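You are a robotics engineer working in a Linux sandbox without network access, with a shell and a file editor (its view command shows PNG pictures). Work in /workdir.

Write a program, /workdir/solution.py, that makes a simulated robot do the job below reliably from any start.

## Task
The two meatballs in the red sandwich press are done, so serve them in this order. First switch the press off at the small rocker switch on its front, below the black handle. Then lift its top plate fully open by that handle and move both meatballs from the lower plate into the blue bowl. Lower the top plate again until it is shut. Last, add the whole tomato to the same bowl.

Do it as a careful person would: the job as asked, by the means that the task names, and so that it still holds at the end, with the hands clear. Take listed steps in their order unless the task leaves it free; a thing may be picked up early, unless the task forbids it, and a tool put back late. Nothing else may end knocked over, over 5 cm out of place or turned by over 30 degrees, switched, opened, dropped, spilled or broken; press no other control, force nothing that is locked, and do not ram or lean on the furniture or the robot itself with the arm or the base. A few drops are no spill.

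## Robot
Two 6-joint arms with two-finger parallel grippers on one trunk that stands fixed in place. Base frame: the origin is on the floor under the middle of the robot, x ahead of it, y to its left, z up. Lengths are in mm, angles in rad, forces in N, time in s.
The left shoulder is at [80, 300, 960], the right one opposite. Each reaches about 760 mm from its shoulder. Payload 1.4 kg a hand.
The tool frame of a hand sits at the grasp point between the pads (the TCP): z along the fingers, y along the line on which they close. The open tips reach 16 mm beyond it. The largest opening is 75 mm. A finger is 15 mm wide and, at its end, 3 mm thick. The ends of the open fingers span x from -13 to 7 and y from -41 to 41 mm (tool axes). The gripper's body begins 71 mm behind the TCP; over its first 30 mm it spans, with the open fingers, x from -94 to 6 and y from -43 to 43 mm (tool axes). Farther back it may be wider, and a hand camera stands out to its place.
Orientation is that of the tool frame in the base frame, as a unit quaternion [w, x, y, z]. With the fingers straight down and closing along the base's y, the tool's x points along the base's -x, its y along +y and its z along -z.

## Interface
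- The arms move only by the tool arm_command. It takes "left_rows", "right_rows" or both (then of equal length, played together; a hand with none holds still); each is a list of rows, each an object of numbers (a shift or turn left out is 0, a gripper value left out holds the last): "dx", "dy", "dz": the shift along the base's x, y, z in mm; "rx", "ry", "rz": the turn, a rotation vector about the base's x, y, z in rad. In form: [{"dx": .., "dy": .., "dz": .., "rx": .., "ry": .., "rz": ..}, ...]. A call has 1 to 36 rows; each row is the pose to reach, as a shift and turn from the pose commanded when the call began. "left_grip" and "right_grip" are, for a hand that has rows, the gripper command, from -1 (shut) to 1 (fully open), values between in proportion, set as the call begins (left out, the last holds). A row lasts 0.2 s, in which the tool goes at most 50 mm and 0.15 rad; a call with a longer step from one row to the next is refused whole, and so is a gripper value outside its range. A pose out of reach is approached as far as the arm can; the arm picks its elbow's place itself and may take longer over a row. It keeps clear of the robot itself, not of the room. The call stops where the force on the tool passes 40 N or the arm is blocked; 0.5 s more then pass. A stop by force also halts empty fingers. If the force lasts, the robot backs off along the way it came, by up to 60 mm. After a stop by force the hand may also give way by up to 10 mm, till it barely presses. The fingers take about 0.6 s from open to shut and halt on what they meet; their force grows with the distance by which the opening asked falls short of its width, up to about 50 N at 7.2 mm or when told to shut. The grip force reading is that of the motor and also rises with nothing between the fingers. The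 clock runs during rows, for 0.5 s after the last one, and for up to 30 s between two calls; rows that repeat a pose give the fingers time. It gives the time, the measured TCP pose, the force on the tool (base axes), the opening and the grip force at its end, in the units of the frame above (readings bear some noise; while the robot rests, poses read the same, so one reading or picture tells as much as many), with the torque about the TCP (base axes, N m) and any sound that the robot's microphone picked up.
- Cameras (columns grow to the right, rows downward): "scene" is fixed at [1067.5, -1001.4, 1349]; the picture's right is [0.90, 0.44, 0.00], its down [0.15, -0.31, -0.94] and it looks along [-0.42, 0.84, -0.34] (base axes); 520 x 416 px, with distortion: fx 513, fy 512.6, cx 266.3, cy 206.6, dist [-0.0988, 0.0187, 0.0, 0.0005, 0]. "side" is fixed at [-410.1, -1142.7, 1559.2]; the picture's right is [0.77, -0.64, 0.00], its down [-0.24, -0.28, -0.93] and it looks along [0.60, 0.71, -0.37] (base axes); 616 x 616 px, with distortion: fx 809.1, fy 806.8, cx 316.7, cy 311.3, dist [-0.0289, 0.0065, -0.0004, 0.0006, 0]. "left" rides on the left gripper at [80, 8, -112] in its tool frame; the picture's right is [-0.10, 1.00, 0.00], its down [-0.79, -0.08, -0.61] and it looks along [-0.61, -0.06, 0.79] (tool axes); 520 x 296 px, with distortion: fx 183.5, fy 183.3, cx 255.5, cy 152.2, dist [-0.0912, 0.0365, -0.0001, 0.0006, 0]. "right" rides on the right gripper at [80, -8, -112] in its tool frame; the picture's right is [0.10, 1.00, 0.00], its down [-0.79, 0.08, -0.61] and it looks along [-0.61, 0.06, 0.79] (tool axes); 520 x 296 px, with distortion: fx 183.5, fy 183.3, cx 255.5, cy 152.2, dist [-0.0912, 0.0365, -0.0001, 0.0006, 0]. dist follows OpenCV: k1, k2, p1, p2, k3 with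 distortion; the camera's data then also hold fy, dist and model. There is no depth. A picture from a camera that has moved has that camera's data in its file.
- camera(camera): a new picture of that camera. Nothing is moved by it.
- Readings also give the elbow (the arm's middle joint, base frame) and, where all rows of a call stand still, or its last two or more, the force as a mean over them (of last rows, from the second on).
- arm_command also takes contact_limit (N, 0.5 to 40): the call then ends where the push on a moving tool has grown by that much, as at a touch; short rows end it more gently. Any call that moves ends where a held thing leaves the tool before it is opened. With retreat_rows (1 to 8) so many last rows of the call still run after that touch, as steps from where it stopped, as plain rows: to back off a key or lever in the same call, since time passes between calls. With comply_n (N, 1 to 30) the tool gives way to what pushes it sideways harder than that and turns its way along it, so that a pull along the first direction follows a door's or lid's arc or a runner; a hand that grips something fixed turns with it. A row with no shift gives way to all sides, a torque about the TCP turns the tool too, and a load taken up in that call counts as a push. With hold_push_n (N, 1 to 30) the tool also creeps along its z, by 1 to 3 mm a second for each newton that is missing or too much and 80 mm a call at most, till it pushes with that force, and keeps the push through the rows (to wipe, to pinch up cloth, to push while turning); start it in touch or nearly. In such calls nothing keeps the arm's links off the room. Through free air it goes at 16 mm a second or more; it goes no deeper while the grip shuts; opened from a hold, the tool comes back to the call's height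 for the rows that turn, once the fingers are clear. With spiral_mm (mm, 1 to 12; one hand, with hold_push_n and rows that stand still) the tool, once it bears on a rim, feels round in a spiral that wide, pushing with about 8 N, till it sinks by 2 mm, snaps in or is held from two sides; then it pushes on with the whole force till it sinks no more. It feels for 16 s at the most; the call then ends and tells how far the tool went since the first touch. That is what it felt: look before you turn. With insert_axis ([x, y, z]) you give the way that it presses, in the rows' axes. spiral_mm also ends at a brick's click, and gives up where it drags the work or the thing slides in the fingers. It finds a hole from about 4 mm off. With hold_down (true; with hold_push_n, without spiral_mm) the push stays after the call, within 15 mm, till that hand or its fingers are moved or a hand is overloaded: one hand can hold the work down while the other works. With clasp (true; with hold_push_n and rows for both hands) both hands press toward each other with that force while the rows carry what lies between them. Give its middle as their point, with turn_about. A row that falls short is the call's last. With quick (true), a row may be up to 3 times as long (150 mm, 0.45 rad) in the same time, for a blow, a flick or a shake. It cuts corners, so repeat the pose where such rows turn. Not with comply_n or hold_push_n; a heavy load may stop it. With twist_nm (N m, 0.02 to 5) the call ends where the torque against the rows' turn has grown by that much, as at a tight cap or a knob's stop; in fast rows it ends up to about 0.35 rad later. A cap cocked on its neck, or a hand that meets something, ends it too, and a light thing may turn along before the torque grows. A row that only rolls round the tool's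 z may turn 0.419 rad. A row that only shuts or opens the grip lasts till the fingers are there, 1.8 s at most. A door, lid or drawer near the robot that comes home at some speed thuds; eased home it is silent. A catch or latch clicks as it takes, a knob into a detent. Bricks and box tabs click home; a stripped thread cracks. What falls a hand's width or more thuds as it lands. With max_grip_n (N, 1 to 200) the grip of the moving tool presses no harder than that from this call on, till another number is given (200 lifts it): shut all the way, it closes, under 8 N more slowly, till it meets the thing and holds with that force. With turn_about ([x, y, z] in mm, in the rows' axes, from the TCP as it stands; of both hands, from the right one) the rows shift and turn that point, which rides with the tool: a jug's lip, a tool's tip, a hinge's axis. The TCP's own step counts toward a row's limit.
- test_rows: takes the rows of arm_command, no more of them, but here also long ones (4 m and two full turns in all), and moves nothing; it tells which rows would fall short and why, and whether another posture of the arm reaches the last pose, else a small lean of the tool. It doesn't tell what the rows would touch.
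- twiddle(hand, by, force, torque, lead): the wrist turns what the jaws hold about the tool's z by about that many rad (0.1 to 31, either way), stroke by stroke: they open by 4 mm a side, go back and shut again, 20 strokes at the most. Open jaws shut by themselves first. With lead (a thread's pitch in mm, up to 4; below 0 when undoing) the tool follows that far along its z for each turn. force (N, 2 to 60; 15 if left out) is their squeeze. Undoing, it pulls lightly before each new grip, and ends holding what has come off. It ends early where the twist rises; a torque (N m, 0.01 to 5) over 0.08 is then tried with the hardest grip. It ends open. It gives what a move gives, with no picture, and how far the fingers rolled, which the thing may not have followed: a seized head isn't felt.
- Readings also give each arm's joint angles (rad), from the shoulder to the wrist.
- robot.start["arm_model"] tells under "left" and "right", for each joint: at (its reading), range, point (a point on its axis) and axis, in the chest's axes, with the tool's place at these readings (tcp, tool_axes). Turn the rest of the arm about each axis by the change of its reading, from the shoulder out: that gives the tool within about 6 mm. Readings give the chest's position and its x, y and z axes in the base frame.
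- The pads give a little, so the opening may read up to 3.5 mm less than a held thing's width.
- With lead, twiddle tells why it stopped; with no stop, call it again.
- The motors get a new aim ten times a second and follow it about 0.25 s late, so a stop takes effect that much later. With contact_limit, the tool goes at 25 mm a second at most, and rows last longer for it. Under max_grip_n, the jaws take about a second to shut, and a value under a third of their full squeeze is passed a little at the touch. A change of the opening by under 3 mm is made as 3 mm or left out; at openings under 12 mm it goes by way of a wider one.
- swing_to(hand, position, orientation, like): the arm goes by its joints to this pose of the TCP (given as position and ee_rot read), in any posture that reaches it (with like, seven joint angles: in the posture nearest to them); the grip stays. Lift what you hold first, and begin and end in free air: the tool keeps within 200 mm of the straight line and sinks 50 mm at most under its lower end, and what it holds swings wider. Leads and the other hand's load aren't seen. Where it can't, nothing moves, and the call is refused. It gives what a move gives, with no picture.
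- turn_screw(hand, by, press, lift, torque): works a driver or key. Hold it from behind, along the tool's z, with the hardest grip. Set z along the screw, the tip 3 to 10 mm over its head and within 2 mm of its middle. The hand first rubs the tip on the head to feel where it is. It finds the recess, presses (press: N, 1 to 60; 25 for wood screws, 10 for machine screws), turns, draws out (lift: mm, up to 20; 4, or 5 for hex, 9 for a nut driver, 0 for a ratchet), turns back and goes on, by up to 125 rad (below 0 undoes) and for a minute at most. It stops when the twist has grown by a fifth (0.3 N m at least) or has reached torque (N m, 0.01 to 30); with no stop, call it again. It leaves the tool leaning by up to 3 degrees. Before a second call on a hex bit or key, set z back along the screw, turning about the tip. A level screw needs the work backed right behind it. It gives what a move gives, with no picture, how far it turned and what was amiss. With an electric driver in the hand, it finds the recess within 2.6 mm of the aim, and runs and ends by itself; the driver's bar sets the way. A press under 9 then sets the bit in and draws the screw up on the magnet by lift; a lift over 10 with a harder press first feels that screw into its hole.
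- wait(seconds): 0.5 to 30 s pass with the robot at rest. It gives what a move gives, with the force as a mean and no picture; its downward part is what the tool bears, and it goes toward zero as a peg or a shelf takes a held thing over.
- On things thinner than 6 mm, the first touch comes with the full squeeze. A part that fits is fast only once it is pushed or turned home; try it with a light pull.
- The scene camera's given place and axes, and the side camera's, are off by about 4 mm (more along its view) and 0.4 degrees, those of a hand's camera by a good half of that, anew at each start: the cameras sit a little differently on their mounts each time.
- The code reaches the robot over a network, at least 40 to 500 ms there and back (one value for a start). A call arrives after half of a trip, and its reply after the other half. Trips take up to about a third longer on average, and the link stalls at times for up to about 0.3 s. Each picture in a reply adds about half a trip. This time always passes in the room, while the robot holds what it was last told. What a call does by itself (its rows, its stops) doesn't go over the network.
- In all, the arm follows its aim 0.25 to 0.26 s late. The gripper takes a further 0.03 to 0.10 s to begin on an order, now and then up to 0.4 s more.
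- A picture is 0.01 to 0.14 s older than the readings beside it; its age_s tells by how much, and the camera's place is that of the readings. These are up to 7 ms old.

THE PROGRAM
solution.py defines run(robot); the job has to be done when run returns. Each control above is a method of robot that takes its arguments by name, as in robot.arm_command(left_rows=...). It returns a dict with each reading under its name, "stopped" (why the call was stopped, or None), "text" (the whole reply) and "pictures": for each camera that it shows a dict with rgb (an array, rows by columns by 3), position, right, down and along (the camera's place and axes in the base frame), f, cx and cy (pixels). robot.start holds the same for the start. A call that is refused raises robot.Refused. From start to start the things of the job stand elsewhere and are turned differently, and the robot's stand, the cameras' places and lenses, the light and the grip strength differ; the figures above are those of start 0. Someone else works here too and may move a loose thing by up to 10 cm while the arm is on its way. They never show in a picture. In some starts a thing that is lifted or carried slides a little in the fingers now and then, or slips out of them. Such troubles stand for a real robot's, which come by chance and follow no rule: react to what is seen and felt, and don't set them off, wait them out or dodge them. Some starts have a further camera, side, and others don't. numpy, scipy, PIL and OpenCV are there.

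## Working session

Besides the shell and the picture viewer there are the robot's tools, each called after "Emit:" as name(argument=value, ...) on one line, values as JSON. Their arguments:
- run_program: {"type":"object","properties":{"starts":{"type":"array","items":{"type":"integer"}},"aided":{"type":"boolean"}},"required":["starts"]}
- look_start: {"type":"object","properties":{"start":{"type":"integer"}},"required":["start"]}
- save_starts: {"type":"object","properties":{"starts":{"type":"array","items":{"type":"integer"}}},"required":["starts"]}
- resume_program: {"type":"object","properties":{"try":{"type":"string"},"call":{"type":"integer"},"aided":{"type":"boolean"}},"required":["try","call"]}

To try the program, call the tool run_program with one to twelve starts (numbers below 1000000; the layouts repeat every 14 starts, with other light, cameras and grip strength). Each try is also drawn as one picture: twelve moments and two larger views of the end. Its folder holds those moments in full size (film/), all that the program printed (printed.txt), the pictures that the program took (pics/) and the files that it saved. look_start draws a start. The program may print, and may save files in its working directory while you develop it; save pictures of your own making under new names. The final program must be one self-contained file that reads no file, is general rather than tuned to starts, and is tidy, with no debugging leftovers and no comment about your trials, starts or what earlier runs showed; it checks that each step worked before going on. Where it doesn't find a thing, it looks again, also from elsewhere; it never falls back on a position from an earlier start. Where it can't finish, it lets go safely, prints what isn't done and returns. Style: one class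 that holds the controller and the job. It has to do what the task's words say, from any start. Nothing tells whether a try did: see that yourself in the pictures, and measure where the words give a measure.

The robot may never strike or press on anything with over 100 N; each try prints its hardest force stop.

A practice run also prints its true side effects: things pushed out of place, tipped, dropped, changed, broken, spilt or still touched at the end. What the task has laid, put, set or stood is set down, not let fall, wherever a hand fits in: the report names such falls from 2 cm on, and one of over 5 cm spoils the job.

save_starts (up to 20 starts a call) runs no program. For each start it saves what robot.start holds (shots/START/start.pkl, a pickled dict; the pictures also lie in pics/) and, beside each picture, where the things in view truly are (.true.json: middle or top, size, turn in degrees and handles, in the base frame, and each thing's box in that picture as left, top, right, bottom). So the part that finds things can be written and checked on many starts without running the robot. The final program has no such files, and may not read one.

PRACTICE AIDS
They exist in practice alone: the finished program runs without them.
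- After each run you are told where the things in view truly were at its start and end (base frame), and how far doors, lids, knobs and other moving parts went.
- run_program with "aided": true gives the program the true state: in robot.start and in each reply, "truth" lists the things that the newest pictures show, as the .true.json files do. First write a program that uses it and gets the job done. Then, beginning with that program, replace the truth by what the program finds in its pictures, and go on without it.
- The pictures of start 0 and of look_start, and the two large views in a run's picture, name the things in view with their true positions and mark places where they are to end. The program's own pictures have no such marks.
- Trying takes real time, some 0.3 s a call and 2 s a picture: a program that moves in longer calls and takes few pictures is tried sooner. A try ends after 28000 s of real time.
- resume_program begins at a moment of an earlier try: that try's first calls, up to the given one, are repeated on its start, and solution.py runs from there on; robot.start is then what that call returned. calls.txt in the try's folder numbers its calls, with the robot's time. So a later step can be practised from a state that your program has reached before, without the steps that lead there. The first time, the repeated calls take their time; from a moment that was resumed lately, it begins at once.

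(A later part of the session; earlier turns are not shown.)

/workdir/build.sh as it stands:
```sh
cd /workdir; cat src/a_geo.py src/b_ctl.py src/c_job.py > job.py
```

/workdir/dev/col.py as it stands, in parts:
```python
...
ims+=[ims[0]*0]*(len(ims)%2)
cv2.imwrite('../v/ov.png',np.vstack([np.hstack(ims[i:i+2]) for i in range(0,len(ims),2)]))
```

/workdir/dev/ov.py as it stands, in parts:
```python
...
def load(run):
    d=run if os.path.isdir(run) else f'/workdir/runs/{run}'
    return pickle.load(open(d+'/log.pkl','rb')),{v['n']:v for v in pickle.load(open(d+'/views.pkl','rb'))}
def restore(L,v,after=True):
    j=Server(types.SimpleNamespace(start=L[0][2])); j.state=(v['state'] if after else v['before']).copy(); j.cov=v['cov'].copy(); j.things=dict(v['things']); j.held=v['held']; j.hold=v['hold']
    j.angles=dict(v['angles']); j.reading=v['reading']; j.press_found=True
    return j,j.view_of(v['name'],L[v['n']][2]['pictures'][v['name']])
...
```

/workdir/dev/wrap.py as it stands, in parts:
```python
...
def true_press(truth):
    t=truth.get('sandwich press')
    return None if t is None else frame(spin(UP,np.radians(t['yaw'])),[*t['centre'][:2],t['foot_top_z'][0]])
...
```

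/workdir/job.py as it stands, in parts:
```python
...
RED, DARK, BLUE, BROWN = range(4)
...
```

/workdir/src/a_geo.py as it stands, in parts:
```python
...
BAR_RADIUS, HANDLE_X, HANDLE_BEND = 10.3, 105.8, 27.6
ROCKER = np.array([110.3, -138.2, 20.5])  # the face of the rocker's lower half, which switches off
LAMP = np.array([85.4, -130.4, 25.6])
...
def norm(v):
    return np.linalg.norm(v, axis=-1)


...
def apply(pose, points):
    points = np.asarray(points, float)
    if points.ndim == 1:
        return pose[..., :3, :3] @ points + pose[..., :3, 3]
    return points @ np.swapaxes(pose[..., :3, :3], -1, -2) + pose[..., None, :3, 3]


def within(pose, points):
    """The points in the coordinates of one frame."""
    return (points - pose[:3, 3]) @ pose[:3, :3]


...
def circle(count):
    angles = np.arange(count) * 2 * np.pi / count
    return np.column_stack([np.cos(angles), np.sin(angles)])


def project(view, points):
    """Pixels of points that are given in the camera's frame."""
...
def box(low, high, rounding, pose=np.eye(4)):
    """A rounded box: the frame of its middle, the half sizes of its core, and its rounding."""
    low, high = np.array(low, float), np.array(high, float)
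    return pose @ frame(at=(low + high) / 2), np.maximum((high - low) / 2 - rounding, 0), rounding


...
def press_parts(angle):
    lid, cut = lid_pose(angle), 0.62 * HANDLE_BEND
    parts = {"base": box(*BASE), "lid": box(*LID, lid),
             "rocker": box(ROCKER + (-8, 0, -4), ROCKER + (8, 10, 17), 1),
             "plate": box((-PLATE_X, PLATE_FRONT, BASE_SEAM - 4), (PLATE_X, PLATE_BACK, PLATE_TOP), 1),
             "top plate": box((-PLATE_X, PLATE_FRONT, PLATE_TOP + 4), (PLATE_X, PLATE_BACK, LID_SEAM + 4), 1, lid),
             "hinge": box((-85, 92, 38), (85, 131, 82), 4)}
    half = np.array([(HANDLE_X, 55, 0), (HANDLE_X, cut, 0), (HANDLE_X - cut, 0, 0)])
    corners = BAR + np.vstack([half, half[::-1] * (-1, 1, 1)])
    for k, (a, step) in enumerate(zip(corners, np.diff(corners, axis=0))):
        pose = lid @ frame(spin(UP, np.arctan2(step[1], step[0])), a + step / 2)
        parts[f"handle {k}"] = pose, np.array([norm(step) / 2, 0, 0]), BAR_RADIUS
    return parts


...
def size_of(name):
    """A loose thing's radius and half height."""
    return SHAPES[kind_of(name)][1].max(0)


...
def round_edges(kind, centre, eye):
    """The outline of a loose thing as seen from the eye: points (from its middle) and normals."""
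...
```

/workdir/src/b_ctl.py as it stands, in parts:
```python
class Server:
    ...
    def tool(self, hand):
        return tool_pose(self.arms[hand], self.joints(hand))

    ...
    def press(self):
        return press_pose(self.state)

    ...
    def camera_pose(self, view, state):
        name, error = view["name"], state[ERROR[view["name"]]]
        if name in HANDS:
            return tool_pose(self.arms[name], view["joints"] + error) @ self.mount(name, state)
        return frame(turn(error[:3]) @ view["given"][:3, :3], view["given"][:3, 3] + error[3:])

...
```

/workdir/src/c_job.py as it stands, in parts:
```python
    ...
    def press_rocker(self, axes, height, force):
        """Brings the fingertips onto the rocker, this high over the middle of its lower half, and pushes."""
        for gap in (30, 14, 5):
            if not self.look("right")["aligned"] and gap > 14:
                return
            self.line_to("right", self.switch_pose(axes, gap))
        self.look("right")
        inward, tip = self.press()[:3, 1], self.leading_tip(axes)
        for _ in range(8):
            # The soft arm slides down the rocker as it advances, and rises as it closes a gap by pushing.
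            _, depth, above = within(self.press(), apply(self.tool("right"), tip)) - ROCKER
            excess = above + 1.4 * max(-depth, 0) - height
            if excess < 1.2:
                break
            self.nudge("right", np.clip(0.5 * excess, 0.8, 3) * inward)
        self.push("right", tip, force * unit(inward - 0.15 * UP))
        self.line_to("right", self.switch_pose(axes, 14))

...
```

```bash
cd /workdir; ls runs/006_start4; grep -v "spot" runs/006_start4/debug.txt | cut -c1-200 | sed -n 1,90p
```

```text
calls.txt
debug.txt
film
film.png
log.pkl
pics
printed.txt
solution.py
views.pkl
[1] look scene [] lid=8.0 (true 7.4, sw 7.0) cpu 0.0
[2] look scene [(265, 0.97)] lid=7.5 (true 7.4, sw 7.0) cpu 0.1
[3] look side [(116, 0.97)] lid=7.5 (true 7.4, sw 7.0) cpu 0.2
[4] t=6.1 right n=10 p=[ 423.8  -93.2 1041.8] F=[-3.1 -0.8 -3.8] w=75.0 f=0.0 
[5] look right [(200, 0.99)] lid=7.4 (true 7.4, sw 7.0) tool@press [ 128.6 -281.6  298.6] jump [ 0.5 -3.  -2.2] [-1.6  0.5 -1. ] mount [-2.2  0.5  2.3] cpu 0.2
[6] t=8.7 right n=8 p=[ 497.9 -231.5  936.5] F=[-3.1  2.1  0.4] w=75.0 f=0.0 
[7] look right [(152, 0.94)] lid=7.5 (true 7.4, sw 7.0) tool@press [ 281.5 -299.7  194.9] jump [-1.3  1.7  2.4] [-0.   0.2  0.1] mount [-2.7  0.5  2.5] cpu 0.1
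[8] t=11.7 right n=11 p=[ 263.2 -318.6  921.7] F=[ 2.3 -0.5  2. ] w=75.0 f=0.0 
[9] look right [(169, 0.92)] lid=7.4 (true 7.4, sw 7.0) tool@press [ 217.3 -540.4  183.5] jump [ 0.4 -0.2  2.9] [ 0.2 -0.3  0.4] mount [-2.6  0.5  2.4] cpu 0.1
   search merit 6.0 cpu 0.9
PLAN switch z [ 13.4  91.7 -37.5] y [-37.3  39.8  83.8]
[10] t=18.5 right n=3 p=[ 263.  -318.4  921.3] F=[ 0.9 -0.1  0.6] w=0.0 f=0.1 
[11] t=21.9 right n=14 p=[457.7 -40.5 795.1] F=[-1.2 -1.2  5.1] w=0.0 f=0.1 
[12] look right [(74, 0.79)] lid=7.4 (true 7.4, sw 7.0) tool@press [ 102.7 -223.2   46.8] jump [-0.2 -3.6 -3.4] [-0.8  0.1 -0. ] mount [-2.8  0.5  2.3] cpu 0.2
[13] t=23.9 right n=5 p=[493.2 -18.  783.6] F=[-2.4 -1.6  2.3] w=0.0 f=0.0 
      lead-rocker [ -1.7 -28.1  11.1] sw 7.0
[14] look right [(67, 0.73)] lid=7.4 (true 7.4, sw 7.0) tool@press [ 106.9 -180.6   35. ] jump [1.4 1.5 0.2] [-0.1  0.1 -0. ] mount [-2.6  0.5  2.5] cpu 0.1
[15] t=25.4 right n=3 p=[504.9 -12.2 774.3] F=[-2.4 -1.3  2.7] w=0.0 f=0.0 
      lead-rocker [  1.6 -15.    1.8] sw 7.0
[16] look right [(56, 0.7)] lid=7.4 (true 7.4, sw 7.0) tool@press [ 110.2 -167.5   25.6] jump [1.3 1.4 0.1] [0.  0.  0.1] mount [-2.6  0.5  2.5] cpu 0.1
[17] t=26.8 right n=2 p=[510.6  -3.  774.8] F=[-1.6 -1.8  1.6] w=0.0 f=0.0 
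      lead-rocker [-1.1 -4.4  2.3] sw 7.0
[18] look right [(57, 0.77)] lid=7.4 (true 7.4, sw 7.0) tool@press [ 107.1 -157.3   25.7] jump [ 1.1  1.  -0.2] [-0.   0.   0.1] mount [-2.6  0.5  2.6] cpu 0.1
[19] t=27.9 right n=1 p=[511.3  -2.5 771.4] F=[-3.4 -1.9  1.6] w=0.0 f=0.1 
      lead-rocker [ 0.3 -3.8 -1.7] sw 7.0
[20] t=28.8 right n=1 p=[511.6  -2.3 770.5] F=[-4.8 -2.4  3.4] w=0.0 f=0.1 
      lead-rocker [ 0.4 -3.2 -2. ] sw 7.0
[21] t=29.6 right n=1 p=[511.7  -2.  769.9] F=[-3.3 -2.8  2.2] w=0.0 f=0.1 
      lead-rocker [ 0.5 -3.3 -2.9] sw 7.0
[22] t=30.4 right n=1 p=[511.8  -2.1 769.4] F=[-4.3 -2.5  2.1] w=0.0 f=0.0 
      lead-rocker [ 0.5 -3.4 -3.5] sw 7.0
[23] t=33.1 right n=10 p=[511.9  -1.9 766.8] F=[-0.6 -0.6  2.1] w=0.0 f=0.0 
      lead-rocker [ 1.3 -3.  -6.3] sw 7.0
[24] t=34.3 right n=3 p=[500.9  -9.3 770.1] F=[ 2.9  2.6 -5.5] w=0.0 f=0.0 
      lead-rocker [  0.1 -16.2  -3.1] sw 7.0
[25] t=36.4 right n=7 p=[455.6 -32.  798.2] F=[ 2.  -0.2 -3.5] w=0.0 f=0.0 
[26] look scene [(266, 0.97)] lid=7.4 (true 7.4, sw 7.0) cpu 0.1
[27] look right [(76, 0.8)] lid=7.3 (true 7.4, sw 7.0) tool@press [  98.  -218.9   49.8] jump [-1.3  1.2  1.3] [ 0.  -0.1  0.4] mount [-2.6  0.5  2.5] cpu 0.1
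LAMP True sw 7.0
[28] t=40.6 right n=11 p=[ 251.  -104.7  884.8] F=[3.3 4.6 0.1] w=0.0 f=0.1 
[29] look right [(149, 0.84)] lid=7.3 (true 7.4, sw 7.0) tool@press [  39.8 -428.5  143.7] jump [-2.1  5.   2.3] [0.5 0.1 0.2] mount [-2.9  0.5  2.3] cpu 0.1
   search merit 6.1 cpu 0.8
PLAN switch z [ 10.2  92.  -37.7] y [-42.1  38.4  82.2]
[30] t=43.0 right n=3 p=[ 251.  -104.9  884.7] F=[ 1.6  2.7 -0.4] w=0.0 f=0.0 
[31] t=45.7 right n=10 p=[456.6 -35.6 800. ] F=[-2.2  0.6  5. ] w=0.0 f=0.1 
[32] look right [(80, 0.82)] lid=7.4 (true 7.4, sw 7.0) tool@press [  98.5 -219.8   52.1] jump [-3.2 -1.3  0.1] [-0.3  0.   0.5] mount [-2.9  0.5  2.4] cpu 0.2
[33] t=47.7 right n=5 p=[492.2 -19.8 783.3] F=[-3.8 -2.4  4.5] w=0.0 f=0.1 
      lead-rocker [  0.6 -28.6  12.1] sw 7.0
[34] look right [(79, 0.8)] lid=7.4 (true 7.4, sw 7.0) tool@press [ 106.3 -181.8   35.3] jump [-0.4  0.9  0.5] [-0.2 -0.1 -0. ] mount [-2.8  0.5  2.4] cpu 0.1
[35] t=49.2 right n=3 p=[501.9 -11.3 773.7] F=[-2.6 -2.   3.5] w=0.0 f=0.0 
      lead-rocker [ -0.3 -16.6   1.8] sw 7.0
[36] look right [(60, 0.71)] lid=7.4 (true 7.4, sw 7.0) tool@press [ 106.9 -169.3   25.2] jump [1.3 1.4 0.6] [ 0.1 -0.   0.1] mount [-2.9  0.5  2.4] cpu 0.1
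[37] t=50.5 right n=2 p=[509.8  -5.  771.5] F=[-3.3 -2.4  3. ] w=0.0 f=0.0 
      lead-rocker [ 0.5 -5.9  0.2] sw 7.0
[38] look right [(55, 0.74)] lid=7.4 (true 7.4, sw 7.0) tool@press [ 107.2 -159.2   22.8] jump [ 0.9  0.9 -0.1] [ 0.  -0.   0.1] mount [-2.9  0.5  2.4] cpu 0.1
[39] t=51.6 right n=1 p=[511.6  -3.5 771.4] F=[-2.7 -2.2  4.1] w=0.0 f=0.1 
      lead-rocker [ 2.  -3.5 -0.1] sw 7.0
[40] t=52.5 right n=1 p=[512.   -2.9 768.7] F=[-1.1 -1.8 -0.5] w=0.0 f=0.1 
      lead-rocker [ 1.4 -2.6 -2.7] sw 7.0
[41] t=55.2 right n=10 p=[512.2  -2.3 766.8] F=[-2.2 -1.5  0.1] w=0.0 f=0.1 
      lead-rocker [ 1.4 -3.1 -5.5] sw 7.0
[42] t=56.4 right n=3 p=[498.9 -10.8 766.5] F=[ 1.9  1.7 -3.6] w=0.0 f=0.0 
      lead-rocker [  0.3 -18.4  -5.4] sw 7.0
[43] t=58.5 right n=7 p=[454.8 -34.9 796.7] F=[ 1.7  1.7 -3.8] w=0.0 f=0.0 
[44] look scene [(266, 0.97)] lid=7.4 (true 7.4, sw 7.0) cpu 0.1
[45] look right [(78, 0.8)] lid=7.3 (true 7.4, sw 7.0) tool@press [  97.9 -220.8   48.9] jump [-1.9  0.7  0.6] [-0.1 -0.1  0.4] mount [-2.9  0.5  2.4] cpu 0.1
LAMP True sw 7.0
[46] t=62.7 right n=11 p=[ 311.5 -223.1  883.4] F=[ 4.8  0.8 -0.3] w=0.0 f=0.2 
[47] look right [(190, 0.93)] lid=7.3 (true 7.4, sw 7.0) tool@press [ 168.3 -446.1  144. ] jump [3.  5.  2.1] [ 0.4 -0.8 -0.2] mount [-3.3  0.6  2.1] cpu 0.2
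   search merit 6.1 cpu 0.9
PLAN switch z [  7.4  92.1 -38.2] y [-43.2  37.5  82. ]
[48] t=65.3 right n=3 p=[ 311.4 -223.3  883.3] F=[2.2 1.7 0. ] w=0.0 f=0.0 
[49] t=68.3 right n=11 p=[456.4 -36.7 797.2] F=[-0.4 -2.1  4.7] w=0.0 f=0.1 
[50] look right [(79, 0.8)] lid=7.3 (true 7.4, sw 7.0) tool@press [  99.2 -220.6   49.3] jump [-1.6 -2.2 -1.5] [-0.5  0.1  0.1] mount [-3.4  0.6  2. ] cpu 0.2
[51] t=70.3 right n=5 p=[491.8 -18.3 784.3] F=[-2.2 -0.7  3.8] w=0.0 f=0.1 
      lead-rocker [  0.4 -27.3  14.4] sw 7.0
[52] look right [(74, 0.73)] lid=7.3 (true 7.4, sw 7.0) tool@press [ 106.3 -181.7   35.9] jump [ 0.3 -0.1 -0.7] [-0.4  0.  -0.1] mount [-3.4  0.6  2. ] cpu 0.1
[53] t=71.9 right n=3 p=[501.2  -8.7 773.8] F=[-1.8 -1.7  3. ] w=0.0 f=0.1 
      lead-rocker [ -0.8 -15.3   2.1] sw 7.0
[54] look right [(64, 0.78)] lid=7.3 (true 7.4, sw 7.0) tool@press [ 104.9 -168.9   25. ] jump [0.5 0.9 0.5] [ 0. -0. -0.] mount [-3.5  0.6  2. ] cpu 0.1
[55] t=73.2 right n=2 p=[508.9  -3.  774.8] F=[-2.  -1.6  3. ] w=0.0 f=0.1 
      lead-rocker [ 0.2 -5.5  3.5] sw 7.0
[56] look right [(61, 0.79)] lid=7.3 (true 7.4, sw 7.0) tool@press [ 105.2 -159.2   26.1] jump [-0.3  0.8  0.2] [-0.   0.   0.1] mount [-3.5  0.6  2. ] cpu 0.1
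[57] t=74.4 right n=1 p=[510.2  -1.8 771.8] F=[-2.5 -2.2  3. ] w=0.0 f=0.1 
      lead-rocker [-0.1 -3.8  0.7] sw 7.0
[58] t=75.2 right n=1 p=[510.8  -1.7 769.2] F=[-4.6 -3.1  2.9] w=0.0 f=0.1 
      lead-rocker [ 0.  -3.8 -2.3] sw 7.0
[59] t=77.8 right n=10 p=[511.   -1.8 767.6] F=[-1.1 -0.2  0.4] w=0.0 f=0.1 
      lead-rocker [ 1.2 -3.2 -3.3] sw 7.0
[60] t=79.1 right n=3 p=[499.   -8.4 770. ] F=[ 2.5  2.9 -2.9] w=0.0 f=0.0 
```

```bash
cd /workdir; python - <<'E'
a=open('src/a_geo.py').read()
a=a.replace("ROCKER = np.array([110.3, -138.2, 20.5])  # the face of the rocker's lower half, which switches off","ROCKER = np.array([110.3, -140.5, 35.0])  # the face of the rocker's upper half, which switches off")
a=a.replace("box(ROCKER + (-8, 0, -4), ROCKER + (8, 10, 17), 1)","box(ROCKER + (-8, 0, -19), ROCKER + (8, 12, 3), 1)")
open('src/a_geo.py','w').write(a)
c=open('src/c_job.py').read()
c=c.replace("this high over the middle of its lower half","this high over the usual place")
open('src/c_job.py','w').write(c)
E
sh build.sh
```

```text
(no output)
```

Emit:
run_program(starts=[4,8], aided=true)

```text
start 4: the program ran to its end; ended at 316 s after 244 calls; force stops 1, the hardest at 40 N; side effects: none; picture: runs/007_start4/film.png
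truly, at the start (base frame, mm): sandwich press switch middle [530.0, 2.0, 767.0], turned to 7.0 degrees (shut -7.0, open 7.0); sandwich press plate middle [564.0, 160.0, 851.0], turned to 7.4 degrees (shut 0.0, open 100.0); meatball middle [559.0, 64.0, 815.0], turned -28.0 degrees; blue rice bowl middle [588.0, -133.0, 768.0], turned 130.0 degrees; meatball middle [506.0, 136.0, 815.0], turned -168.0 degrees; tomato middle [366.0, -194.0, 766.0], turned 28.0 degrees; sandwich press middle [579.0, 171.0, 774.0], turned -55.0 degrees; sandwich press cord middle [707.0, 331.0, 775.0]; sandwich press plug middle [800.0, 350.0, 754.0], turned -90.0 degrees
truly, at the end (base frame, mm): sandwich press switch middle [531.0, 2.0, 768.0], turned to -7.0 degrees (shut -7.0, open 7.0); sandwich press plate middle [713.0, 264.0, 946.0], turned to 100.0 degrees (shut 0.0, open 100.0); meatball middle [586.0, -127.0, 759.0], turned -124.0 degrees; blue rice bowl middle [571.0, -135.0, 768.0], turned 132.0 degrees; meatball middle [557.0, -145.0, 761.0], turned 169.0 degrees; tomato middle [366.0, -194.0, 766.0], turned 28.0 degrees; sandwich press middle [580.0, 171.0, 774.0], turned -55.0 degrees; sandwich press cord middle [707.0, 331.0, 775.0]
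truly, parts that move: sandwich press switch turns from -7 (shut) to 7 (open) degrees: 7 at the start, -7 to 7 on the way, -7 at the end; sandwich press plate turns from 0 (shut) to 100 (open) degrees: 7.4 at the start, 7.2 to 100 on the way, 100 at the end
    raise RuntimeError(f"the {kind_of(name)} is out of reach")
RuntimeError: the meatball is out of reach
Stopped: the meatball is out of reach. Not done: move the meatballs into the bowl; shut the top plate; add the tomato to the bowl; take the hand clear.
 calls 245

start 8: the program ran to its end; ended at 205 s after 130 calls; force stops 0; side effects: none; picture: runs/007_start8/film.png
truly, at the start (base frame, mm): sandwich press switch middle [580.0, 2.0, 767.0], turned to 7.0 degrees (shut -7.0, open 7.0); sandwich press plate middle [614.0, 160.0, 852.0], turned to 8.0 degrees (shut 0.0, open 100.0); meatball middle [619.0, 38.0, 815.0], turned -40.0 degrees; blue rice bowl middle [753.0, -168.0, 768.0], turned 130.0 degrees; meatball middle [537.0, 191.0, 815.0], turned -160.0 degrees; tomato middle [552.0, -96.0, 766.0], turned 95.0 degrees; sandwich press middle [629.0, 171.0, 774.0], turned -55.0 degrees; sandwich press cord middle [757.0, 331.0, 775.0]
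truly, at the end (base frame, mm): sandwich press switch middle [580.0, 2.0, 768.0], turned to -7.0 degrees (shut -7.0, open 7.0); sandwich press plate middle [763.0, 264.0, 946.0], turned to 100.0 degrees (shut 0.0, open 100.0); meatball middle [691.0, 84.0, 813.0], turned -2.0 degrees; blue rice bowl middle [753.0, -168.0, 768.0], turned 130.0 degrees; meatball middle [537.0, 191.0, 815.0], turned -160.0 degrees; tomato middle [552.0, -96.0, 766.0], turned 95.0 degrees; sandwich press middle [630.0, 171.0, 774.0], turned -55.0 degrees; sandwich press cord middle [757.0, 331.0, 775.0]; strawberry middle [950.0, -100.0, 757.0], turned -90.0 degrees; sandwich press plug middle [850.0, 350.0, 754.0], turned -90.0 degrees
truly, parts that move: sandwich press switch turns from -7 (shut) to 7 (open) degrees: 7 at the start, -7 to 7 on the way, -7 at the end; sandwich press plate turns from 0 (shut) to 100 (open) degrees: 8 at the start, 7.9 to 100 on the way, 100 at the end
    raise RuntimeError("the meatballs could not be moved")
RuntimeError: the meatballs could not be moved
Stopped: the meatballs could not be moved. Not done: move the meatballs into the bowl; shut the top plate; add the tomato to the bowl; take the hand clear.
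 calls 131
```

```bash
cd /workdir; cut -c1-190 runs/007_start4/debug.txt | sed -n 22,215p
```

```text
[15] t=26.2 right n=3 p=[502.3 -10.  787.4] F=[-3.4 -2.9  4.8] w=0.0 f=0.0 
      lead-rocker [  1.  -12.6   4. ] sw 7.0
[16] look right [(80, 0.75)] lid=7.5 (true 7.4, sw 7.0) tool@press [ 107.7 -169.    39.2] jump [ 0.7  0.5 -0.2] [-0.1 -0.1  0.1] mount [-2.4  0.5  2.7] cpu 0.1
[17] t=27.5 right n=2 p=[508.5  -2.9 786.6] F=[-3.7 -3.2  5.9] w=0.0 f=0.0 
      lead-rocker [-0.3 -4.2  2.1] sw 7.0
[18] look right [(77, 0.79)] lid=7.5 (true 7.4, sw 7.0) tool@press [ 105.8 -159.2   38.8] jump [0.2 2.  1.3] [ 0.1 -0.   0.1] mount [-2.4  0.5  2.7] cpu 0.1
[19] t=28.6 right n=1 p=[509.7  -2.1 787.2] F=[-4.6 -4.1  5. ] w=0.0 f=0.2 
      lead-rocker [-0.  -2.2  3.3] sw 3.7
[20] t=29.5 right n=1 p=[511.6  -0.9 787.8] F=[-5.9 -4.6  4.6] w=0.0 f=0.1 heard: click 
      lead-rocker [0.3 0.1 4.4] sw -7.0
[21] t=30.3 right n=1 p=[511.7  -0.9 787.7] F=[-8.5 -6.2  6.6] w=0.0 f=0.0 
      lead-rocker [0.3 0.4 4.1] sw -7.0
[22] t=31.2 right n=1 p=[511.9  -0.9 787.6] F=[-13.2  -9.7   8.9] w=0.0 f=0.1 
      lead-rocker [0.8 0.8 4.3] sw -7.0
[23] t=32.1 right n=1 p=[511.9  -0.8 787.7] F=[-11.8  -8.8   7.8] w=0.0 f=0.0 
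      lead-rocker [0.8 0.8 4.3] sw -7.0
[24] t=32.9 right n=1 p=[512.1  -0.9 787.6] F=[-14.7 -11.4   9.9] w=0.0 f=0.0 
      lead-rocker [0.5 0.2 3.1] sw -7.0
[25] t=33.7 right n=1 p=[512.2  -0.9 788. ] F=[-15.6 -12.4   9.2] w=0.0 f=0.1 
      lead-rocker [0.9 1.1 4.8] sw -7.0
[26] t=34.6 right n=1 p=[512.5  -0.8 788. ] F=[-20.1 -13.8  10.8] w=0.0 f=0.1 
      lead-rocker [0.3 1.4 4.7] sw -7.0
[27] t=37.2 right n=10 p=[512.4  -0.9 787.8] F=[-16.9 -13.7  10.5] w=0.0 f=0.0 
      lead-rocker [1.2 1.  3.9] sw -7.0
[28] t=38.5 right n=3 p=[509.8  -2.4 786.5] F=[ 2.7  0.8 -4.1] w=0.0 f=0.0 
      lead-rocker [ 0.4 -2.4  2.5] sw -7.0
[29] t=40.7 right n=8 p=[453.2 -36.9 798.4] F=[ 1.1  1.1 -3.5] w=0.0 f=0.1 
[30] look scene [(263, 0.97)] lid=7.5 (true 7.4, sw -7.0) cpu 0.1
[31] look right [(84, 0.8)] lid=7.4 (true 7.4, sw -7.0) tool@press [ 100.3 -224.8   51.8] jump [-1.1  0.7  1.5] [0.1 0.  0.4] mount [-2.5  0.5  2.7] cpu 0.1
LAMP False sw -7.0
[32] t=43.8 right n=3 p=[453.9 -37.6 800.8] F=[ 0.9  2.2 -2.2] w=75.0 f=0.1 
[33] t=48.0 right n=18 p=[ 358.4 -415.4  998.1] F=[-1.9  2.3 -3.5] w=75.0 f=0.0 
[34] t=50.8 left n=10 p=[ 312.2  178.8 1093.7] F=[-1.4  2.  -4.7] w=75.0 f=0.0 
[35] look left [(212, 0.87)] lid=7.4 (true 7.4, sw -7.0) tool@press [-160.1 -210.6  350.9] jump [-1.3  1.2 -6.3] [0.4 1.6 0.8] mount [ 0.  -0.2  0.1] cpu 0.2
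[36] t=52.4 left n=3 p=[ 312.2  178.8 1093.9] F=[ 0.   1.1 -1.8] w=75.0 f=0.1 
[37] t=56.1 left n=15 p=[355.1 101.7 871.1] F=[-1.2 -1.6  1.3] w=75.0 f=0.1 
[38] look left [(99, 0.6)] lid=7.5 (true 7.4, sw -7.0) tool@press [ -69.5 -215.7  133.9] jump [6.6 5.  2.7] [-0.4  0.7  0.6] mount [-0.4 -1.1  2.8] cpu 0.2
[39] t=58.1 left n=3 p=[369.8 117.3 864.8] F=[-0.1  3.  -1. ] w=75.0 f=0.1 
[40] look left [(101, 0.55)] lid=7.5 (true 7.4, sw -7.0) tool@press [ -73.5 -195.6  126.6] jump [-0.1 -1.4 -0.8] [-0.1  0.1 -0.2] mount [-0.4 -0.9  2.9] cpu 0.1
[41] t=60.0 left n=4 p=[394.7 128.1 860.8] F=[-0.5 -2.6 -0.7] w=75.0 f=0.1 
[42] t=61.4 left n=3 p=[394.3 128.7 859.9] F=[-2.2  1.1  1.1] w=30.4 f=0.0 
[43] t=63.6 left n=4 p=[394.8 128.7 861.4] F=[-0.9  0.3  1.2] w=20.9 f=12.1 
[44] t=66.0 left n=9 p=[415.4 144.4 932.4] F=[-4.7  0.2 -8.1] w=20.7 f=11.3 
[45] look scene [(236, 0.96)] lid=21.4 (true 21.0, sw -7.0) cpu 0.1
[46] t=69.8 left n=14 p=[ 501.9  206.5 1054.4] F=[-8.   3.2 -2.8] w=20.0 f=15.6 
[47] look scene [(223, 0.94)] lid=51.9 (true 51.6, sw -7.0) cpu 0.1
[48] t=73.5 left n=14 p=[ 630.3  294.5 1109.2] F=[-7.6  2.  -1.6] w=19.8 f=13.7 
[49] look scene [(146, 0.92)] lid=83.1 (true 82.9, sw -7.0) cpu 0.2
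[50] t=79.3 left n=24 p=[ 701.8  343.6 1103.8] F=[-8.4  1.3 -2.1] w=19.8 f=13.4 
[51] look scene [(228, 0.88)] lid=99.8 (true 99.4, sw -7.0) cpu 0.2
[52] t=81.9 left n=3 p=[ 701.6  345.1 1104.3] F=[-2.4  0.7 -1.6] w=54.8 f=0.1 
[53] t=84.2 left n=8 p=[ 651.9  309.8 1112.4] F=[ 9.3 -1.1  3.4] w=54.8 f=0.1 
[54] t=85.6 left n=3 p=[ 651.4  309.8 1112.4] F=[ 1.   0.6 -0.6] w=74.8 f=0.1 
[55] look scene [(233, 0.79)] lid=100.0 (true 100.0, sw -7.0) cpu 0.1
[56] t=89.9 left n=12 p=[ 521.1  332.3 1129.9] F=[9.1 1.1 6.1] w=74.8 f=0.1 
[57] look left [(85, 0.71)] lid=100.4 (true 100.0, sw -7.0) tool@press [-165.6   45.5  388.8] jump [ 2.6 -3.7 -0.5] [-0.4 -0.4 -0.7] mount [-0.4 -1.   3.1] cpu 0.2
[58] t=93.9 left n=15 p=[347.1 413.5 995. ] F=[3.3 1.1 1.3] w=74.8 f=0.0 
[59] t=97.6 right n=15 p=[ 419.2  -26.6 1041.5] F=[-6.1 -4.9 -4. ] w=75.0 f=0.3 
[60] look right [(137, 0.95)] lid=100.4 (true 100.0, sw -7.0) tool@press [  73.1 -250.3  302.1] jump [-0.1  4.8  1.9] [1.2 0.1 0. ] mount [-2.5  0.5  2.6] cpu 0.2
    spot meatball 1 right @press [ 74.1 -78.4  75.4] err [-0.9  1.   0.4]
    spot meatball 2 right @press [-15.7 -78.1  75.7] err [-1.9  2.6  0.7]
   search merit 3.8 cpu 0.6
PLAN pick meatball 1 z [ 45.4  31.  -83.5] y [-56.7  82.4  -0.2]
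[61] t=100.0 right n=3 p=[ 419.1  -26.3 1041.6] F=[-3.6 -4.  -2.5] w=53.9 f=0.1 
[62] t=102.3 right n=8 p=[536.9  55.2 894.1] F=[-4.9 -4.4  0.2] w=53.9 f=0.1 
[63] look right [(81, 0.88)] lid=100.4 (true 100.0, sw -7.0) tool@press [  73.4 -104.7  148.5] jump [-0.5  0.8 -6.4] [-0.4 -0.2 -0.1] mount [-2.6  0.5  2.6] cpu 0.2
    spot meatball 1 right @press [ 73.6 -79.1  75.3] err [-1.4  0.3  0.3]
[64] t=104.1 right n=4 p=[542.7  58.4 859.5] F=[-3.9 -4.5 -0.9] w=53.9 f=0.0 
[65] look right [(86, 0.89)] lid=100.4 (true 100.0, sw -7.0) tool@press [ 73.  -98.2 113.2] jump [-1.6  0.2 -1.4] [-0.1 -0.   0.2] mount [-2.7  0.5  2.5] cpu 0.1
    spot meatball 1 right @press [ 72.2 -78.2  74.5] err [-2.9  1.2 -0.5]
[66] t=105.7 right n=3 p=[552.6  67.3 842.1] F=[-7.3 -6.8 -0.1] w=53.9 f=0.1 
[67] look right [(77, 0.9)] lid=100.4 (true 100.0, sw -7.0) tool@press [ 72.1 -85.3  95.3] jump [0.1 0.1 0.3] [-0.  -0.   0.1] mount [-2.8  0.5  2.5] cpu 0.1
    spot meatball 1 right @press [ 70.4 -77.1  74.6] err [-4.7  2.3 -0.4]
[68] t=107.3 right n=3 p=[556.7  72.  826.2] F=[-6.4 -6.5 -0.4] w=53.9 f=0.0 
[69] look right [(74, 0.88)] lid=100.4 (true 100.0, sw -7.0) tool@press [ 71.6 -79.1  78.7] jump [ 0.7  0.3 -0.9] [-0.1 -0.1 -0. ] mount [-2.8  0.5  2.5] cpu 0.1
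    spot meatball 1 right @press [ 70.7 -77.3  74.5] err [-4.3  2.  -0.5]
[70] t=108.6 right n=2 p=[554.8  71.9 822.6] F=[12.6  8.6  0. ] w=53.9 f=0.2 
[71] look right [(76, 0.89)] lid=100.4 (true 100.0, sw -7.0) tool@press [ 70.6 -81.   74.1] jump [ 0.6  0.1 -1.7] [-0.1 -0.1  0. ] mount [-2.8  0.5  2.5] cpu 0.1
    spot meatball 1 right @press [ 70.6 -74.4  74. ] err [-4.4  5.  -1. ]
[72] t=110.0 right n=2 p=[556.   72.4 830.7] F=[-9.2 -6.3  0.3] w=53.9 f=0.0 
[73] t=113.8 right n=8 p=[554.8  71.7 826.9] F=[-4.  -3.8 -0.4] w=29.9 f=5.5 
[74] t=116.0 right n=8 p=[535.4  58.4 882.6] F=[ 6.1  3.9 -0.3] w=29.9 f=5.7 
   search merit 18.2 cpu 0.3
PLAN place z [ 43.7   1.  -89.9] y [-3.3 99.9 -0.5] at [ 0.4 -0.3 -4.8] hold [ 1.4 -0.  10.6]
[75] t=118.8 right n=9 p=[ 576.9 -132.4  846.8] F=[-1.  -0.6  1.1] w=29.9 f=4.9 
[76] look right [(88, 0.88)] lid=100.4 (true 100.0, sw -7.0) tool@press [ 245.5 -176.9  103.1] jump [-1.7  4.2  2.8] [ 0.6 -0.6  0.2] mount [-2.8  0.5  2.4] cpu 0.2
    spot bowl right @press [ 254.4 -165.2   27.8] err [ 0.8  2.6 -0.2]
[77] t=120.8 right n=5 p=[ 581.6 -132.8  804.6] F=[-5.8 -1.6  0.8] w=29.9 f=5.8 
[78] look right [(51, 0.57)] lid=100.4 (true 100.0, sw -7.0) tool@press [ 248.8 -173.1   61.2] jump [-0.3  0.7  0.2] [ 0.2 -0.   0.1] mount [-2.8  0.5  2.4] cpu 0.1
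    spot bowl right @press [ 252.8 -167.9   27.8] err [-0.8 -0.  -0.2]
[79] t=122.3 right n=3 p=[ 583.9 -132.5  786.8] F=[2.7 2.  0.2] w=29.9 f=5.5 
[80] look right [(50, 0.58)] lid=100.4 (true 100.0, sw -7.0) tool@press [ 250.  -171.2   43.2] jump [-0.2  0.  -1. ] [-0.   0.1  0.1] mount [-2.8  0.5  2.5] cpu 0.1
    spot bowl right @press [ 253.1 -162.9   24.4] err [-0.5  4.9 -3.6]
[81] t=123.8 right n=3 p=[ 591.2 -129.2  774.8] F=[-7.9 -2.2 -0.6] w=29.9 f=5.7 
[82] look right [(51, 0.59)] lid=100.4 (true 100.0, sw -7.0) tool@press [ 252.2 -163.4   30.9] jump [ 0.5  0.  -0.9] [-0.   0.1 -0. ] mount [-2.8  0.5  2.5] cpu 0.1
    spot bowl right @press [ 252.5 -161.9   24.1] err [-1.1  6.  -3.9]
[83] t=126.4 right n=3 p=[ 590.7 -128.4  775.2] F=[-0.7 -0.1 -0.4] w=42.9 f=0.0 
[84] t=128.6 right n=8 p=[ 575.6 -130.9  834. ] F=[ 6.   1.5 -1.2] w=42.9 f=0.1 
[85] t=130.9 right n=3 p=[ 576.1 -131.7  833.2] F=[-0.2 -0.6  0. ] w=75.0 f=0.0 
[86] t=133.0 right n=7 p=[ 483.7 -135.   899.8] F=[ 4.   1.8 -0.6] w=75.0 f=0.0 
[87] look right [(156, 0.86)] lid=100.4 (true 100.0, sw -7.0) tool@press [ 195.7 -255.8  155.3] jump [ 0.1 -2.3 -1.2] [-0.2  0.4  0.2] mount [-2.8  0.5  2.4] cpu 0.1
    spot bowl right @press [ 255.9 -165.5   25.9] err [ 2.3  2.3 -2.1]
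    spot meatball 1 right None
[88] t=135.8 right n=9 p=[ 332.9  -10.3 1017.7] F=[ 0.6 -1.  -3.1] w=75.0 f=0.1 
[89] look right [(127, 0.84)] lid=100.4 (true 100.0, sw -7.0) tool@press [   9.  -307.8  272.6] jump [-1.4 -1.2 -1.3] [-0.1  0.   0.2] mount [-2.8  0.5  2.3] cpu 0.1
    spot meatball 1 right @press [-13.3 -79.1  76.2] err [0.5 1.6 1.2]
    spot meatball 2 right None
[90] t=138.4 right n=8 p=[ 431.5 -154.2  930.5] F=[-1.1  0.2  0.7] w=75.0 f=0.1 
[91] look right [(128, 1.0)] lid=100.4 (true 100.0, sw -7.0) tool@press [ 182.2 -310.4  188.3] jump [2.2 0.9 1.9] [ 0.4 -0.1 -0.1] mount [-2.7  0.5  2.3] cpu 0.1
    spot bowl right @press [ 256.6 -166.3   26.6] err [ 3.   1.5 -1.4]
    spot meatball 2 right None
[92] t=140.8 right n=7 p=[338.6 -16.6 999.7] F=[3.6 4.4 1.8] w=75.0 f=0.0 
[93] look right [(126, 0.93)] lid=100.4 (true 100.0, sw -7.0) tool@press [  19.1 -307.7  254. ] jump [ 0.3 -1.4 -2.6] [-0.5 -0.   0.1] mount [-2.7  0.5  2.3] cpu 0.1
    spot meatball 2 right None
[94] look scene [(251, 0.85)] lid=100.4 (true 100.0, sw -7.0) cpu 0.1
    spot meatball 2 scene @press [ 253.5 -161.5   22.4] err [1.  4.4 1.4]
[95] t=144.3 right n=10 p=[ 459.4 -208.5  937.7] F=[-4.3  0.3 -0.4] w=75.0 f=0.0 
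[96] look right [(172, 0.91)] lid=100.4 (true 100.0, sw -7.0) tool@press [ 241.1 -318.   195.7] jump [2.8 0.5 1.9] [ 0.3 -0.3 -0.2] mount [-2.8  0.5  2.2] cpu 0.1
    spot meatball 2 right None
    spot meatball 2 right None
[97] look scene [(248, 0.84)] lid=100.4 (true 100.0, sw -7.0) cpu 0.1
    spot meatball 2 scene @press [ 253.2 -161.6   22.2] err [0.6 4.2 1.2]
[98] t=146.5 right n=4 p=[ 493.4 -276.4  950.7] F=[ 5.5  0.  -0.2] w=75.0 f=0.2 
[99] look right [(213, 0.89)] lid=100.4 (true 100.0, sw -7.0) tool@press [ 315.  -327.9  207.5] jump [-0.4  1.6 -0.5] [ 0.1 -0.1  0.1] mount [-2.7  0.5  2.2] cpu 0.1
    spot meatball 2 right None
    spot meatball 2 right None
    spot meatball 2 right None
[100] look scene [(249, 0.84)] lid=100.4 (true 100.0, sw -7.0) cpu 0.1
    spot meatball 2 scene @press [ 253.5 -161.1   22.3] err [0.9 4.7 1.3]
[101] t=149.1 right n=5 p=[ 458.3 -300.4  888.8] F=[-5.2  2.5  0.4] w=75.0 f=0.1 
[102] look right [(238, 0.89)] lid=100.4 (true 100.0, sw -7.0) tool@press [ 314.6 -370.1  146.4] jump [ 0.5  0.1 -1. ] [ 0.   0.1 -0. ] mount [-2.8  0.5  2.1] cpu 0.1
    spot meatball 2 right None
    spot meatball 2 right None
    spot meatball 2 right @press [ 399.5 -345.1   17.5] err [ 147.  -179.3   -3.5]
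   search merit 4.6 cpu 0.2
PLAN pick meatball 2 z [ 25.7  -4.6 -96.5] y [17.6 98.4 -0. ]
[103] t=151.2 right n=3 p=[ 458.4 -301.   888.1] F=[1.7 0.7 1.5] w=53.9 f=0.0 
[104] t=153.5 right n=8 p=[ 514.6 -352.9  839.7] F=[-1.8 -0.7  1.4] w=53.9 f=0.0 
[105] look right [(0, 0.0), (0, 0.0), (0, 0.0)] lid=100.4 (true 100.0, sw -7.0) tool@press [ 390.  -354.4   99. ] jump [-0.2  0.5 -0. ] [0.1 0.  0.1] mount [-2.8  0.5  2.1] cpu 0.1
    spot meatball 2 right None
    spot meatball 2 right @press [ 418.4 -305.9   16.9] err [ 165.8 -140.    -4.1]
[106] t=156.1 right n=8 p=[ 505.3 -351.3  905. ] F=[-0.1 -0.3 -1.8] w=53.9 f=0.0 
[107] t=158.1 right n=7 p=[ 488.2 -268.3  944.1] F=[ 5.1 -1.1  0.6] w=53.9 f=0.1 
[108] look right [(267, 0.95)] lid=100.4 (true 100.0, sw -7.0) tool@press [ 307.9 -327.8  200.3] jump [ 1.5  0.4 -1.5] [ 0.  -0.1 -0.1] mount [-2.7  0.5  2.1] cpu 0.1
    spot bowl right @press [ 255.7 -164.6   26. ] err [ 2.1  3.2 -2. ]
    spot meatball 1 right None
[109] t=161.1 right n=10 p=[ 452.3    5.9 1008.5] F=[-5.5 -4.1 -2.9] w=53.9 f=0.1 
[110] look right [(131, 0.92)] lid=100.4 (true 100.0, sw -7.0) tool@press [  65.2 -201.2  263.7] jump [-0.7 -2.7 -1. ] [-0.5 -0.   0.2] mount [-2.7  0.5  2.2] cpu 0.1
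    spot meatball 1 right @press [-13.4 -79.5  75.8] err [0.3 1.2 0.8]
    spot meatball 2 right None
[111] t=163.2 right n=5 p=[ 460.4 -125.4  957.5] F=[8.  3.9 2.3] w=53.9 f=0.2 
[112] look right [(140, 0.97)] lid=100.4 (true 100.0, sw -7.0) tool@press [ 174.9 -270.6  213.6] jump [-0.6  0.7  0. ] [0.1 0.  0.2] mount [-2.7  0.5  2.2] cpu 0.1
    spot bowl right @press [ 256.  -166.2   26.1] err [ 2.4  1.7 -1.9]
    spot meatball 2 right None
[113] t=165.8 right n=8 p=[405.9  55.7 981.7] F=[-3.7 -3.4 -0.6] w=53.9 f=0.0 
[114] look right [(103, 0.94)] lid=100.4 (true 100.0, sw -7.0) tool@press [  -1.5 -210.8  235.3] jump [ 0.7 -0.3 -2. ] [-0.3 -0.1  0. ] mount [-2.7  0.5  2.2] cpu 0.1
    spot meatball 2 right None
[115] look scene [(250, 0.84)] lid=100.4 (true 100.0, sw -7.0) cpu 0.1
    spot meatball 2 scene @press [ 253.5 -160.9   22. ] err [1. 5. 1.]
[116] t=168.8 right n=8 p=[ 418.6 -139.1  895.4] F=[ 3.1  2.7 -0.1] w=53.9 f=0.1 
[117] look right [(140, 0.92)] lid=100.4 (true 100.0, sw -7.0) tool@press [ 162.8 -312.8  150.9] jump [1.1 1.3 1. ] [ 0.1 -0.2  0. ] mount [-2.7  0.5  2.2] cpu 0.1
    spot meatball 2 right None
    spot meatball 2 right None
[118] look scene [(258, 0.87)] lid=100.4 (true 100.0, sw -7.0) cpu 0.1
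    spot meatball 2 scene @press [ 253.4 -161.5   21.9] err [0.9 4.4 0.9]
[119] t=171.0 right n=4 p=[ 415.3 -244.3  929.4] F=[6.4 1.5 0.2] w=53.9 f=0.1 
[120] look right [(193, 0.93)] lid=100.4 (true 100.0, sw -7.0) tool@press [ 245.8 -374.9  185.9] jump [ 0.9 -0.3  0.7] [ 0.1 -0.   0. ] mount [-2.7  0.5  2.2] cpu 0.1
    spot meatball 2 right None
    spot meatball 2 right None
    spot meatball 2 right None
[121] look scene [(251, 0.85)] lid=100.4 (true 100.0, sw -7.0) cpu 0.1
    spot meatball 2 scene @press [ 253.8 -161.6   22. ] err [1.2 4.2 1. ]
[122] t=173.4 right n=5 p=[ 466.7 -217.9  962. ] F=[-7.8  0.1 -3.5] w=53.9 f=0.2 
[123] look right [(152, 0.89)] lid=100.4 (true 100.0, sw -7.0) tool@press [ 255.4 -318.   219.8] jump [ 1.7 -0.5  0.4] [ 0.  -0.2 -0.1] mount [-2.6  0.5  2.2] cpu 0.1
    spot meatball 2 right @press [ 253.1 -166.5   21.6] err [ 0.5 -0.7  0.6]
   search merit 4.3 cpu 0.5
PLAN pick meatball 1 z [ 45.3  33.7 -82.5] y [-59.6  80.3   0.1]
[124] t=175.4 right n=3 p=[ 466.6 -217.5  962.2] F=[-3.6  0.7 -1.5] w=53.9 f=0.0 
[125] t=178.7 right n=13 p=[479.4 125.  897.1] F=[ 0.7 -0.2  0.7] w=53.9 f=0.1 
[126] look right [(78, 0.93)] lid=100.4 (true 100.0, sw -7.0) tool@press [ -13.9 -109.9  147.8] jump [-1.4 -0.3 -6. ] [-0.5  0.   0.4] mount [-2.7  0.5  2.2] cpu 0.2
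    spot meatball 1 right @press [-12.4 -77.4  75.3] err [1.3 3.3 0.3]
[127] t=180.5 right n=4 p=[493.6 133.2 867.2] F=[-11.6 -11.5  -1.2] w=53.9 f=0.0 
[128] look right [(69, 0.87)] lid=100.4 (true 100.0, sw -7.0) tool@press [-13.8 -94.3 118.1] jump [-0.9 -0.1  0.3] [-0.1  0.   0.2] mount [-2.7  0.5  2.2] cpu 0.1
    spot meatball 1 right @press [-11.4 -77.9  75.6] err [2.4 2.8 0.6]
[129] t=182.3 right n=4 p=[503.6 138.9 844.1] F=[5.9 7.1 0.5] w=53.9 f=0.2 
[130] look right [(64, 0.78)] lid=100.4 (true 100.0, sw -7.0) tool@press [-12.5 -83.6  94. ] jump [ 0.4 -0.  -0.9] [-0.1 -0.1  0. ] mount [-2.7  0.5  2.2] cpu 0.1
    spot meatball 1 right @press [-12.7 -75.5  75. ] err [1.1 5.2 0. ]
[131] t=183.9 right n=3 p=[504.1 139.3 825.5] F=[-5.1 -4.1  0.7] w=53.9 f=0.1 
[132] look right [(75, 0.8)] lid=100.4 (true 100.0, sw -7.0) tool@press [-12.1 -82.7  76.1] jump [1.6 0.7 0.7] [ 0.1 -0.1 -0.1] mount [-2.7  0.5  2.2] cpu 0.1
    spot meatball 1 right @press [-13.5 -71.6  73.9] err [ 0.3  9.1 -1.1]
[133] t=185.3 right n=2 p=[507.9 144.1 823. ] F=[9.3 9.  2.2] w=53.9 f=0.1 
[134] look right [(70, 0.79)] lid=100.4 (true 100.0, sw -7.0) tool@press [-13.2 -77.2  73. ] jump [ 1.  -0.  -0.8] [-0.1 -0.  -0. ] mount [-2.7  0.5  2.2] cpu 0.1
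    spot meatball 1 right @press [-14.3 -68.8  73.1] err [-0.5 11.9 -1.9]
[135] t=187.9 right n=8 p=[489.9 128.2 875.8] F=[ 4.4  4.8 -1.4] w=53.9 f=0.1 
```

View /workdir/runs/007_start4/film.png

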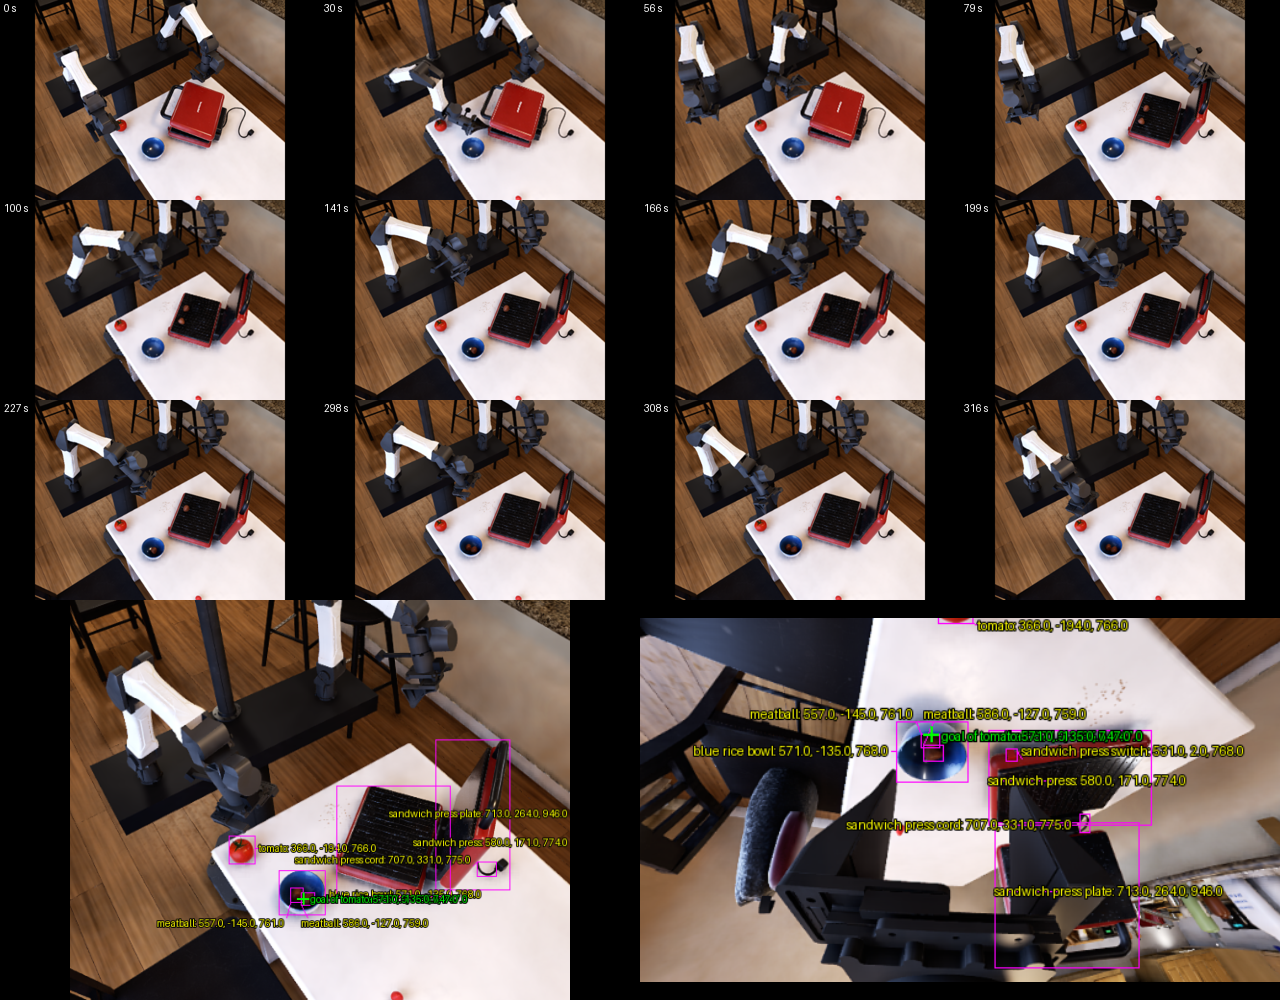

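```bash
cd /workdir/dev; cat > crop.py <<'E'
from ov import *
from wrap import true_press
# crop.py run what n... : close-ups round the true thing, with colour mask
L,V=load(sys.argv[1]); what=sys.argv[2]; ims=[]
for n in map(int,sys.argv[3:]):
    j,view=restore(L,V[n]); tr={}
    for nm,k,o in L[:n+1]:
        for t in o.get('truth',[]): tr[t['name']]=t
    P=true_press(tr); cam=j.camera_pose(view,j.state)
    c=[apply(j.press(),within(P,np.array(t['centre']))) for t in L[n][2].get('truth',[]) if what in t['name'] and t['name'][-1]!='e']
    if not c: c=[v for k,v in j.things.items() if what in k]
    c=min(c,key=lambda x:norm(x-j.tool('right')[:3,3])); x=within(cam,c); p=project(view,x)
    r=max(int(view['f']*size_of(what)[0]*1.9/norm(x)*(norm(x)/x[2])),12); S=340
    M=np.array([[S/2/r,0,S/2-p[0]*S/2/r],[0,S/2/r,S/2-p[1]*S/2/r]])
    im=cv2.warpAffine((255*(view['rgb'][...,::-1]/255.)**0.7).astype(np.uint8),M,(S,S),flags=cv2.INTER_CUBIC)
    m=np.stack([view['has'][BLUE],view['has'][BROWN],view['has'][RED]],-1).astype(np.uint8)*200+view['robot'][...,None].astype(np.uint8)*50
    m=cv2.warpAffine(m,M,(S,S),flags=cv2.INTER_NEAREST)
    pts=project(view,within(cam,c+round_edges(what,c,cam[:3,3])[0]))@M[:,:2].T+M[:,2]
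    for q in pts[::2]: cv2.circle(im,tuple(int(v) for v in q),1,(0,255,0),-1); cv2.circle(m,tuple(int(v) for v in q),1,(255,255,255),-1)
    cv2.putText(im,str(n),(5,22),0,.8,(0,255,255),2); ims.append(np.vstack([im,m]))
ims+=[ims[0]*0]*(-len(ims)%6)
cv2.imwrite('../v/ov.png',np.vstack([np.hstack(ims[i:i+6]) for i in range(0,len(ims),6)]))
E
python crop.py 007_start4 meatball 63 67 71 128 132 134 87 91 96 108 117 123
```

```text
(no output)
```

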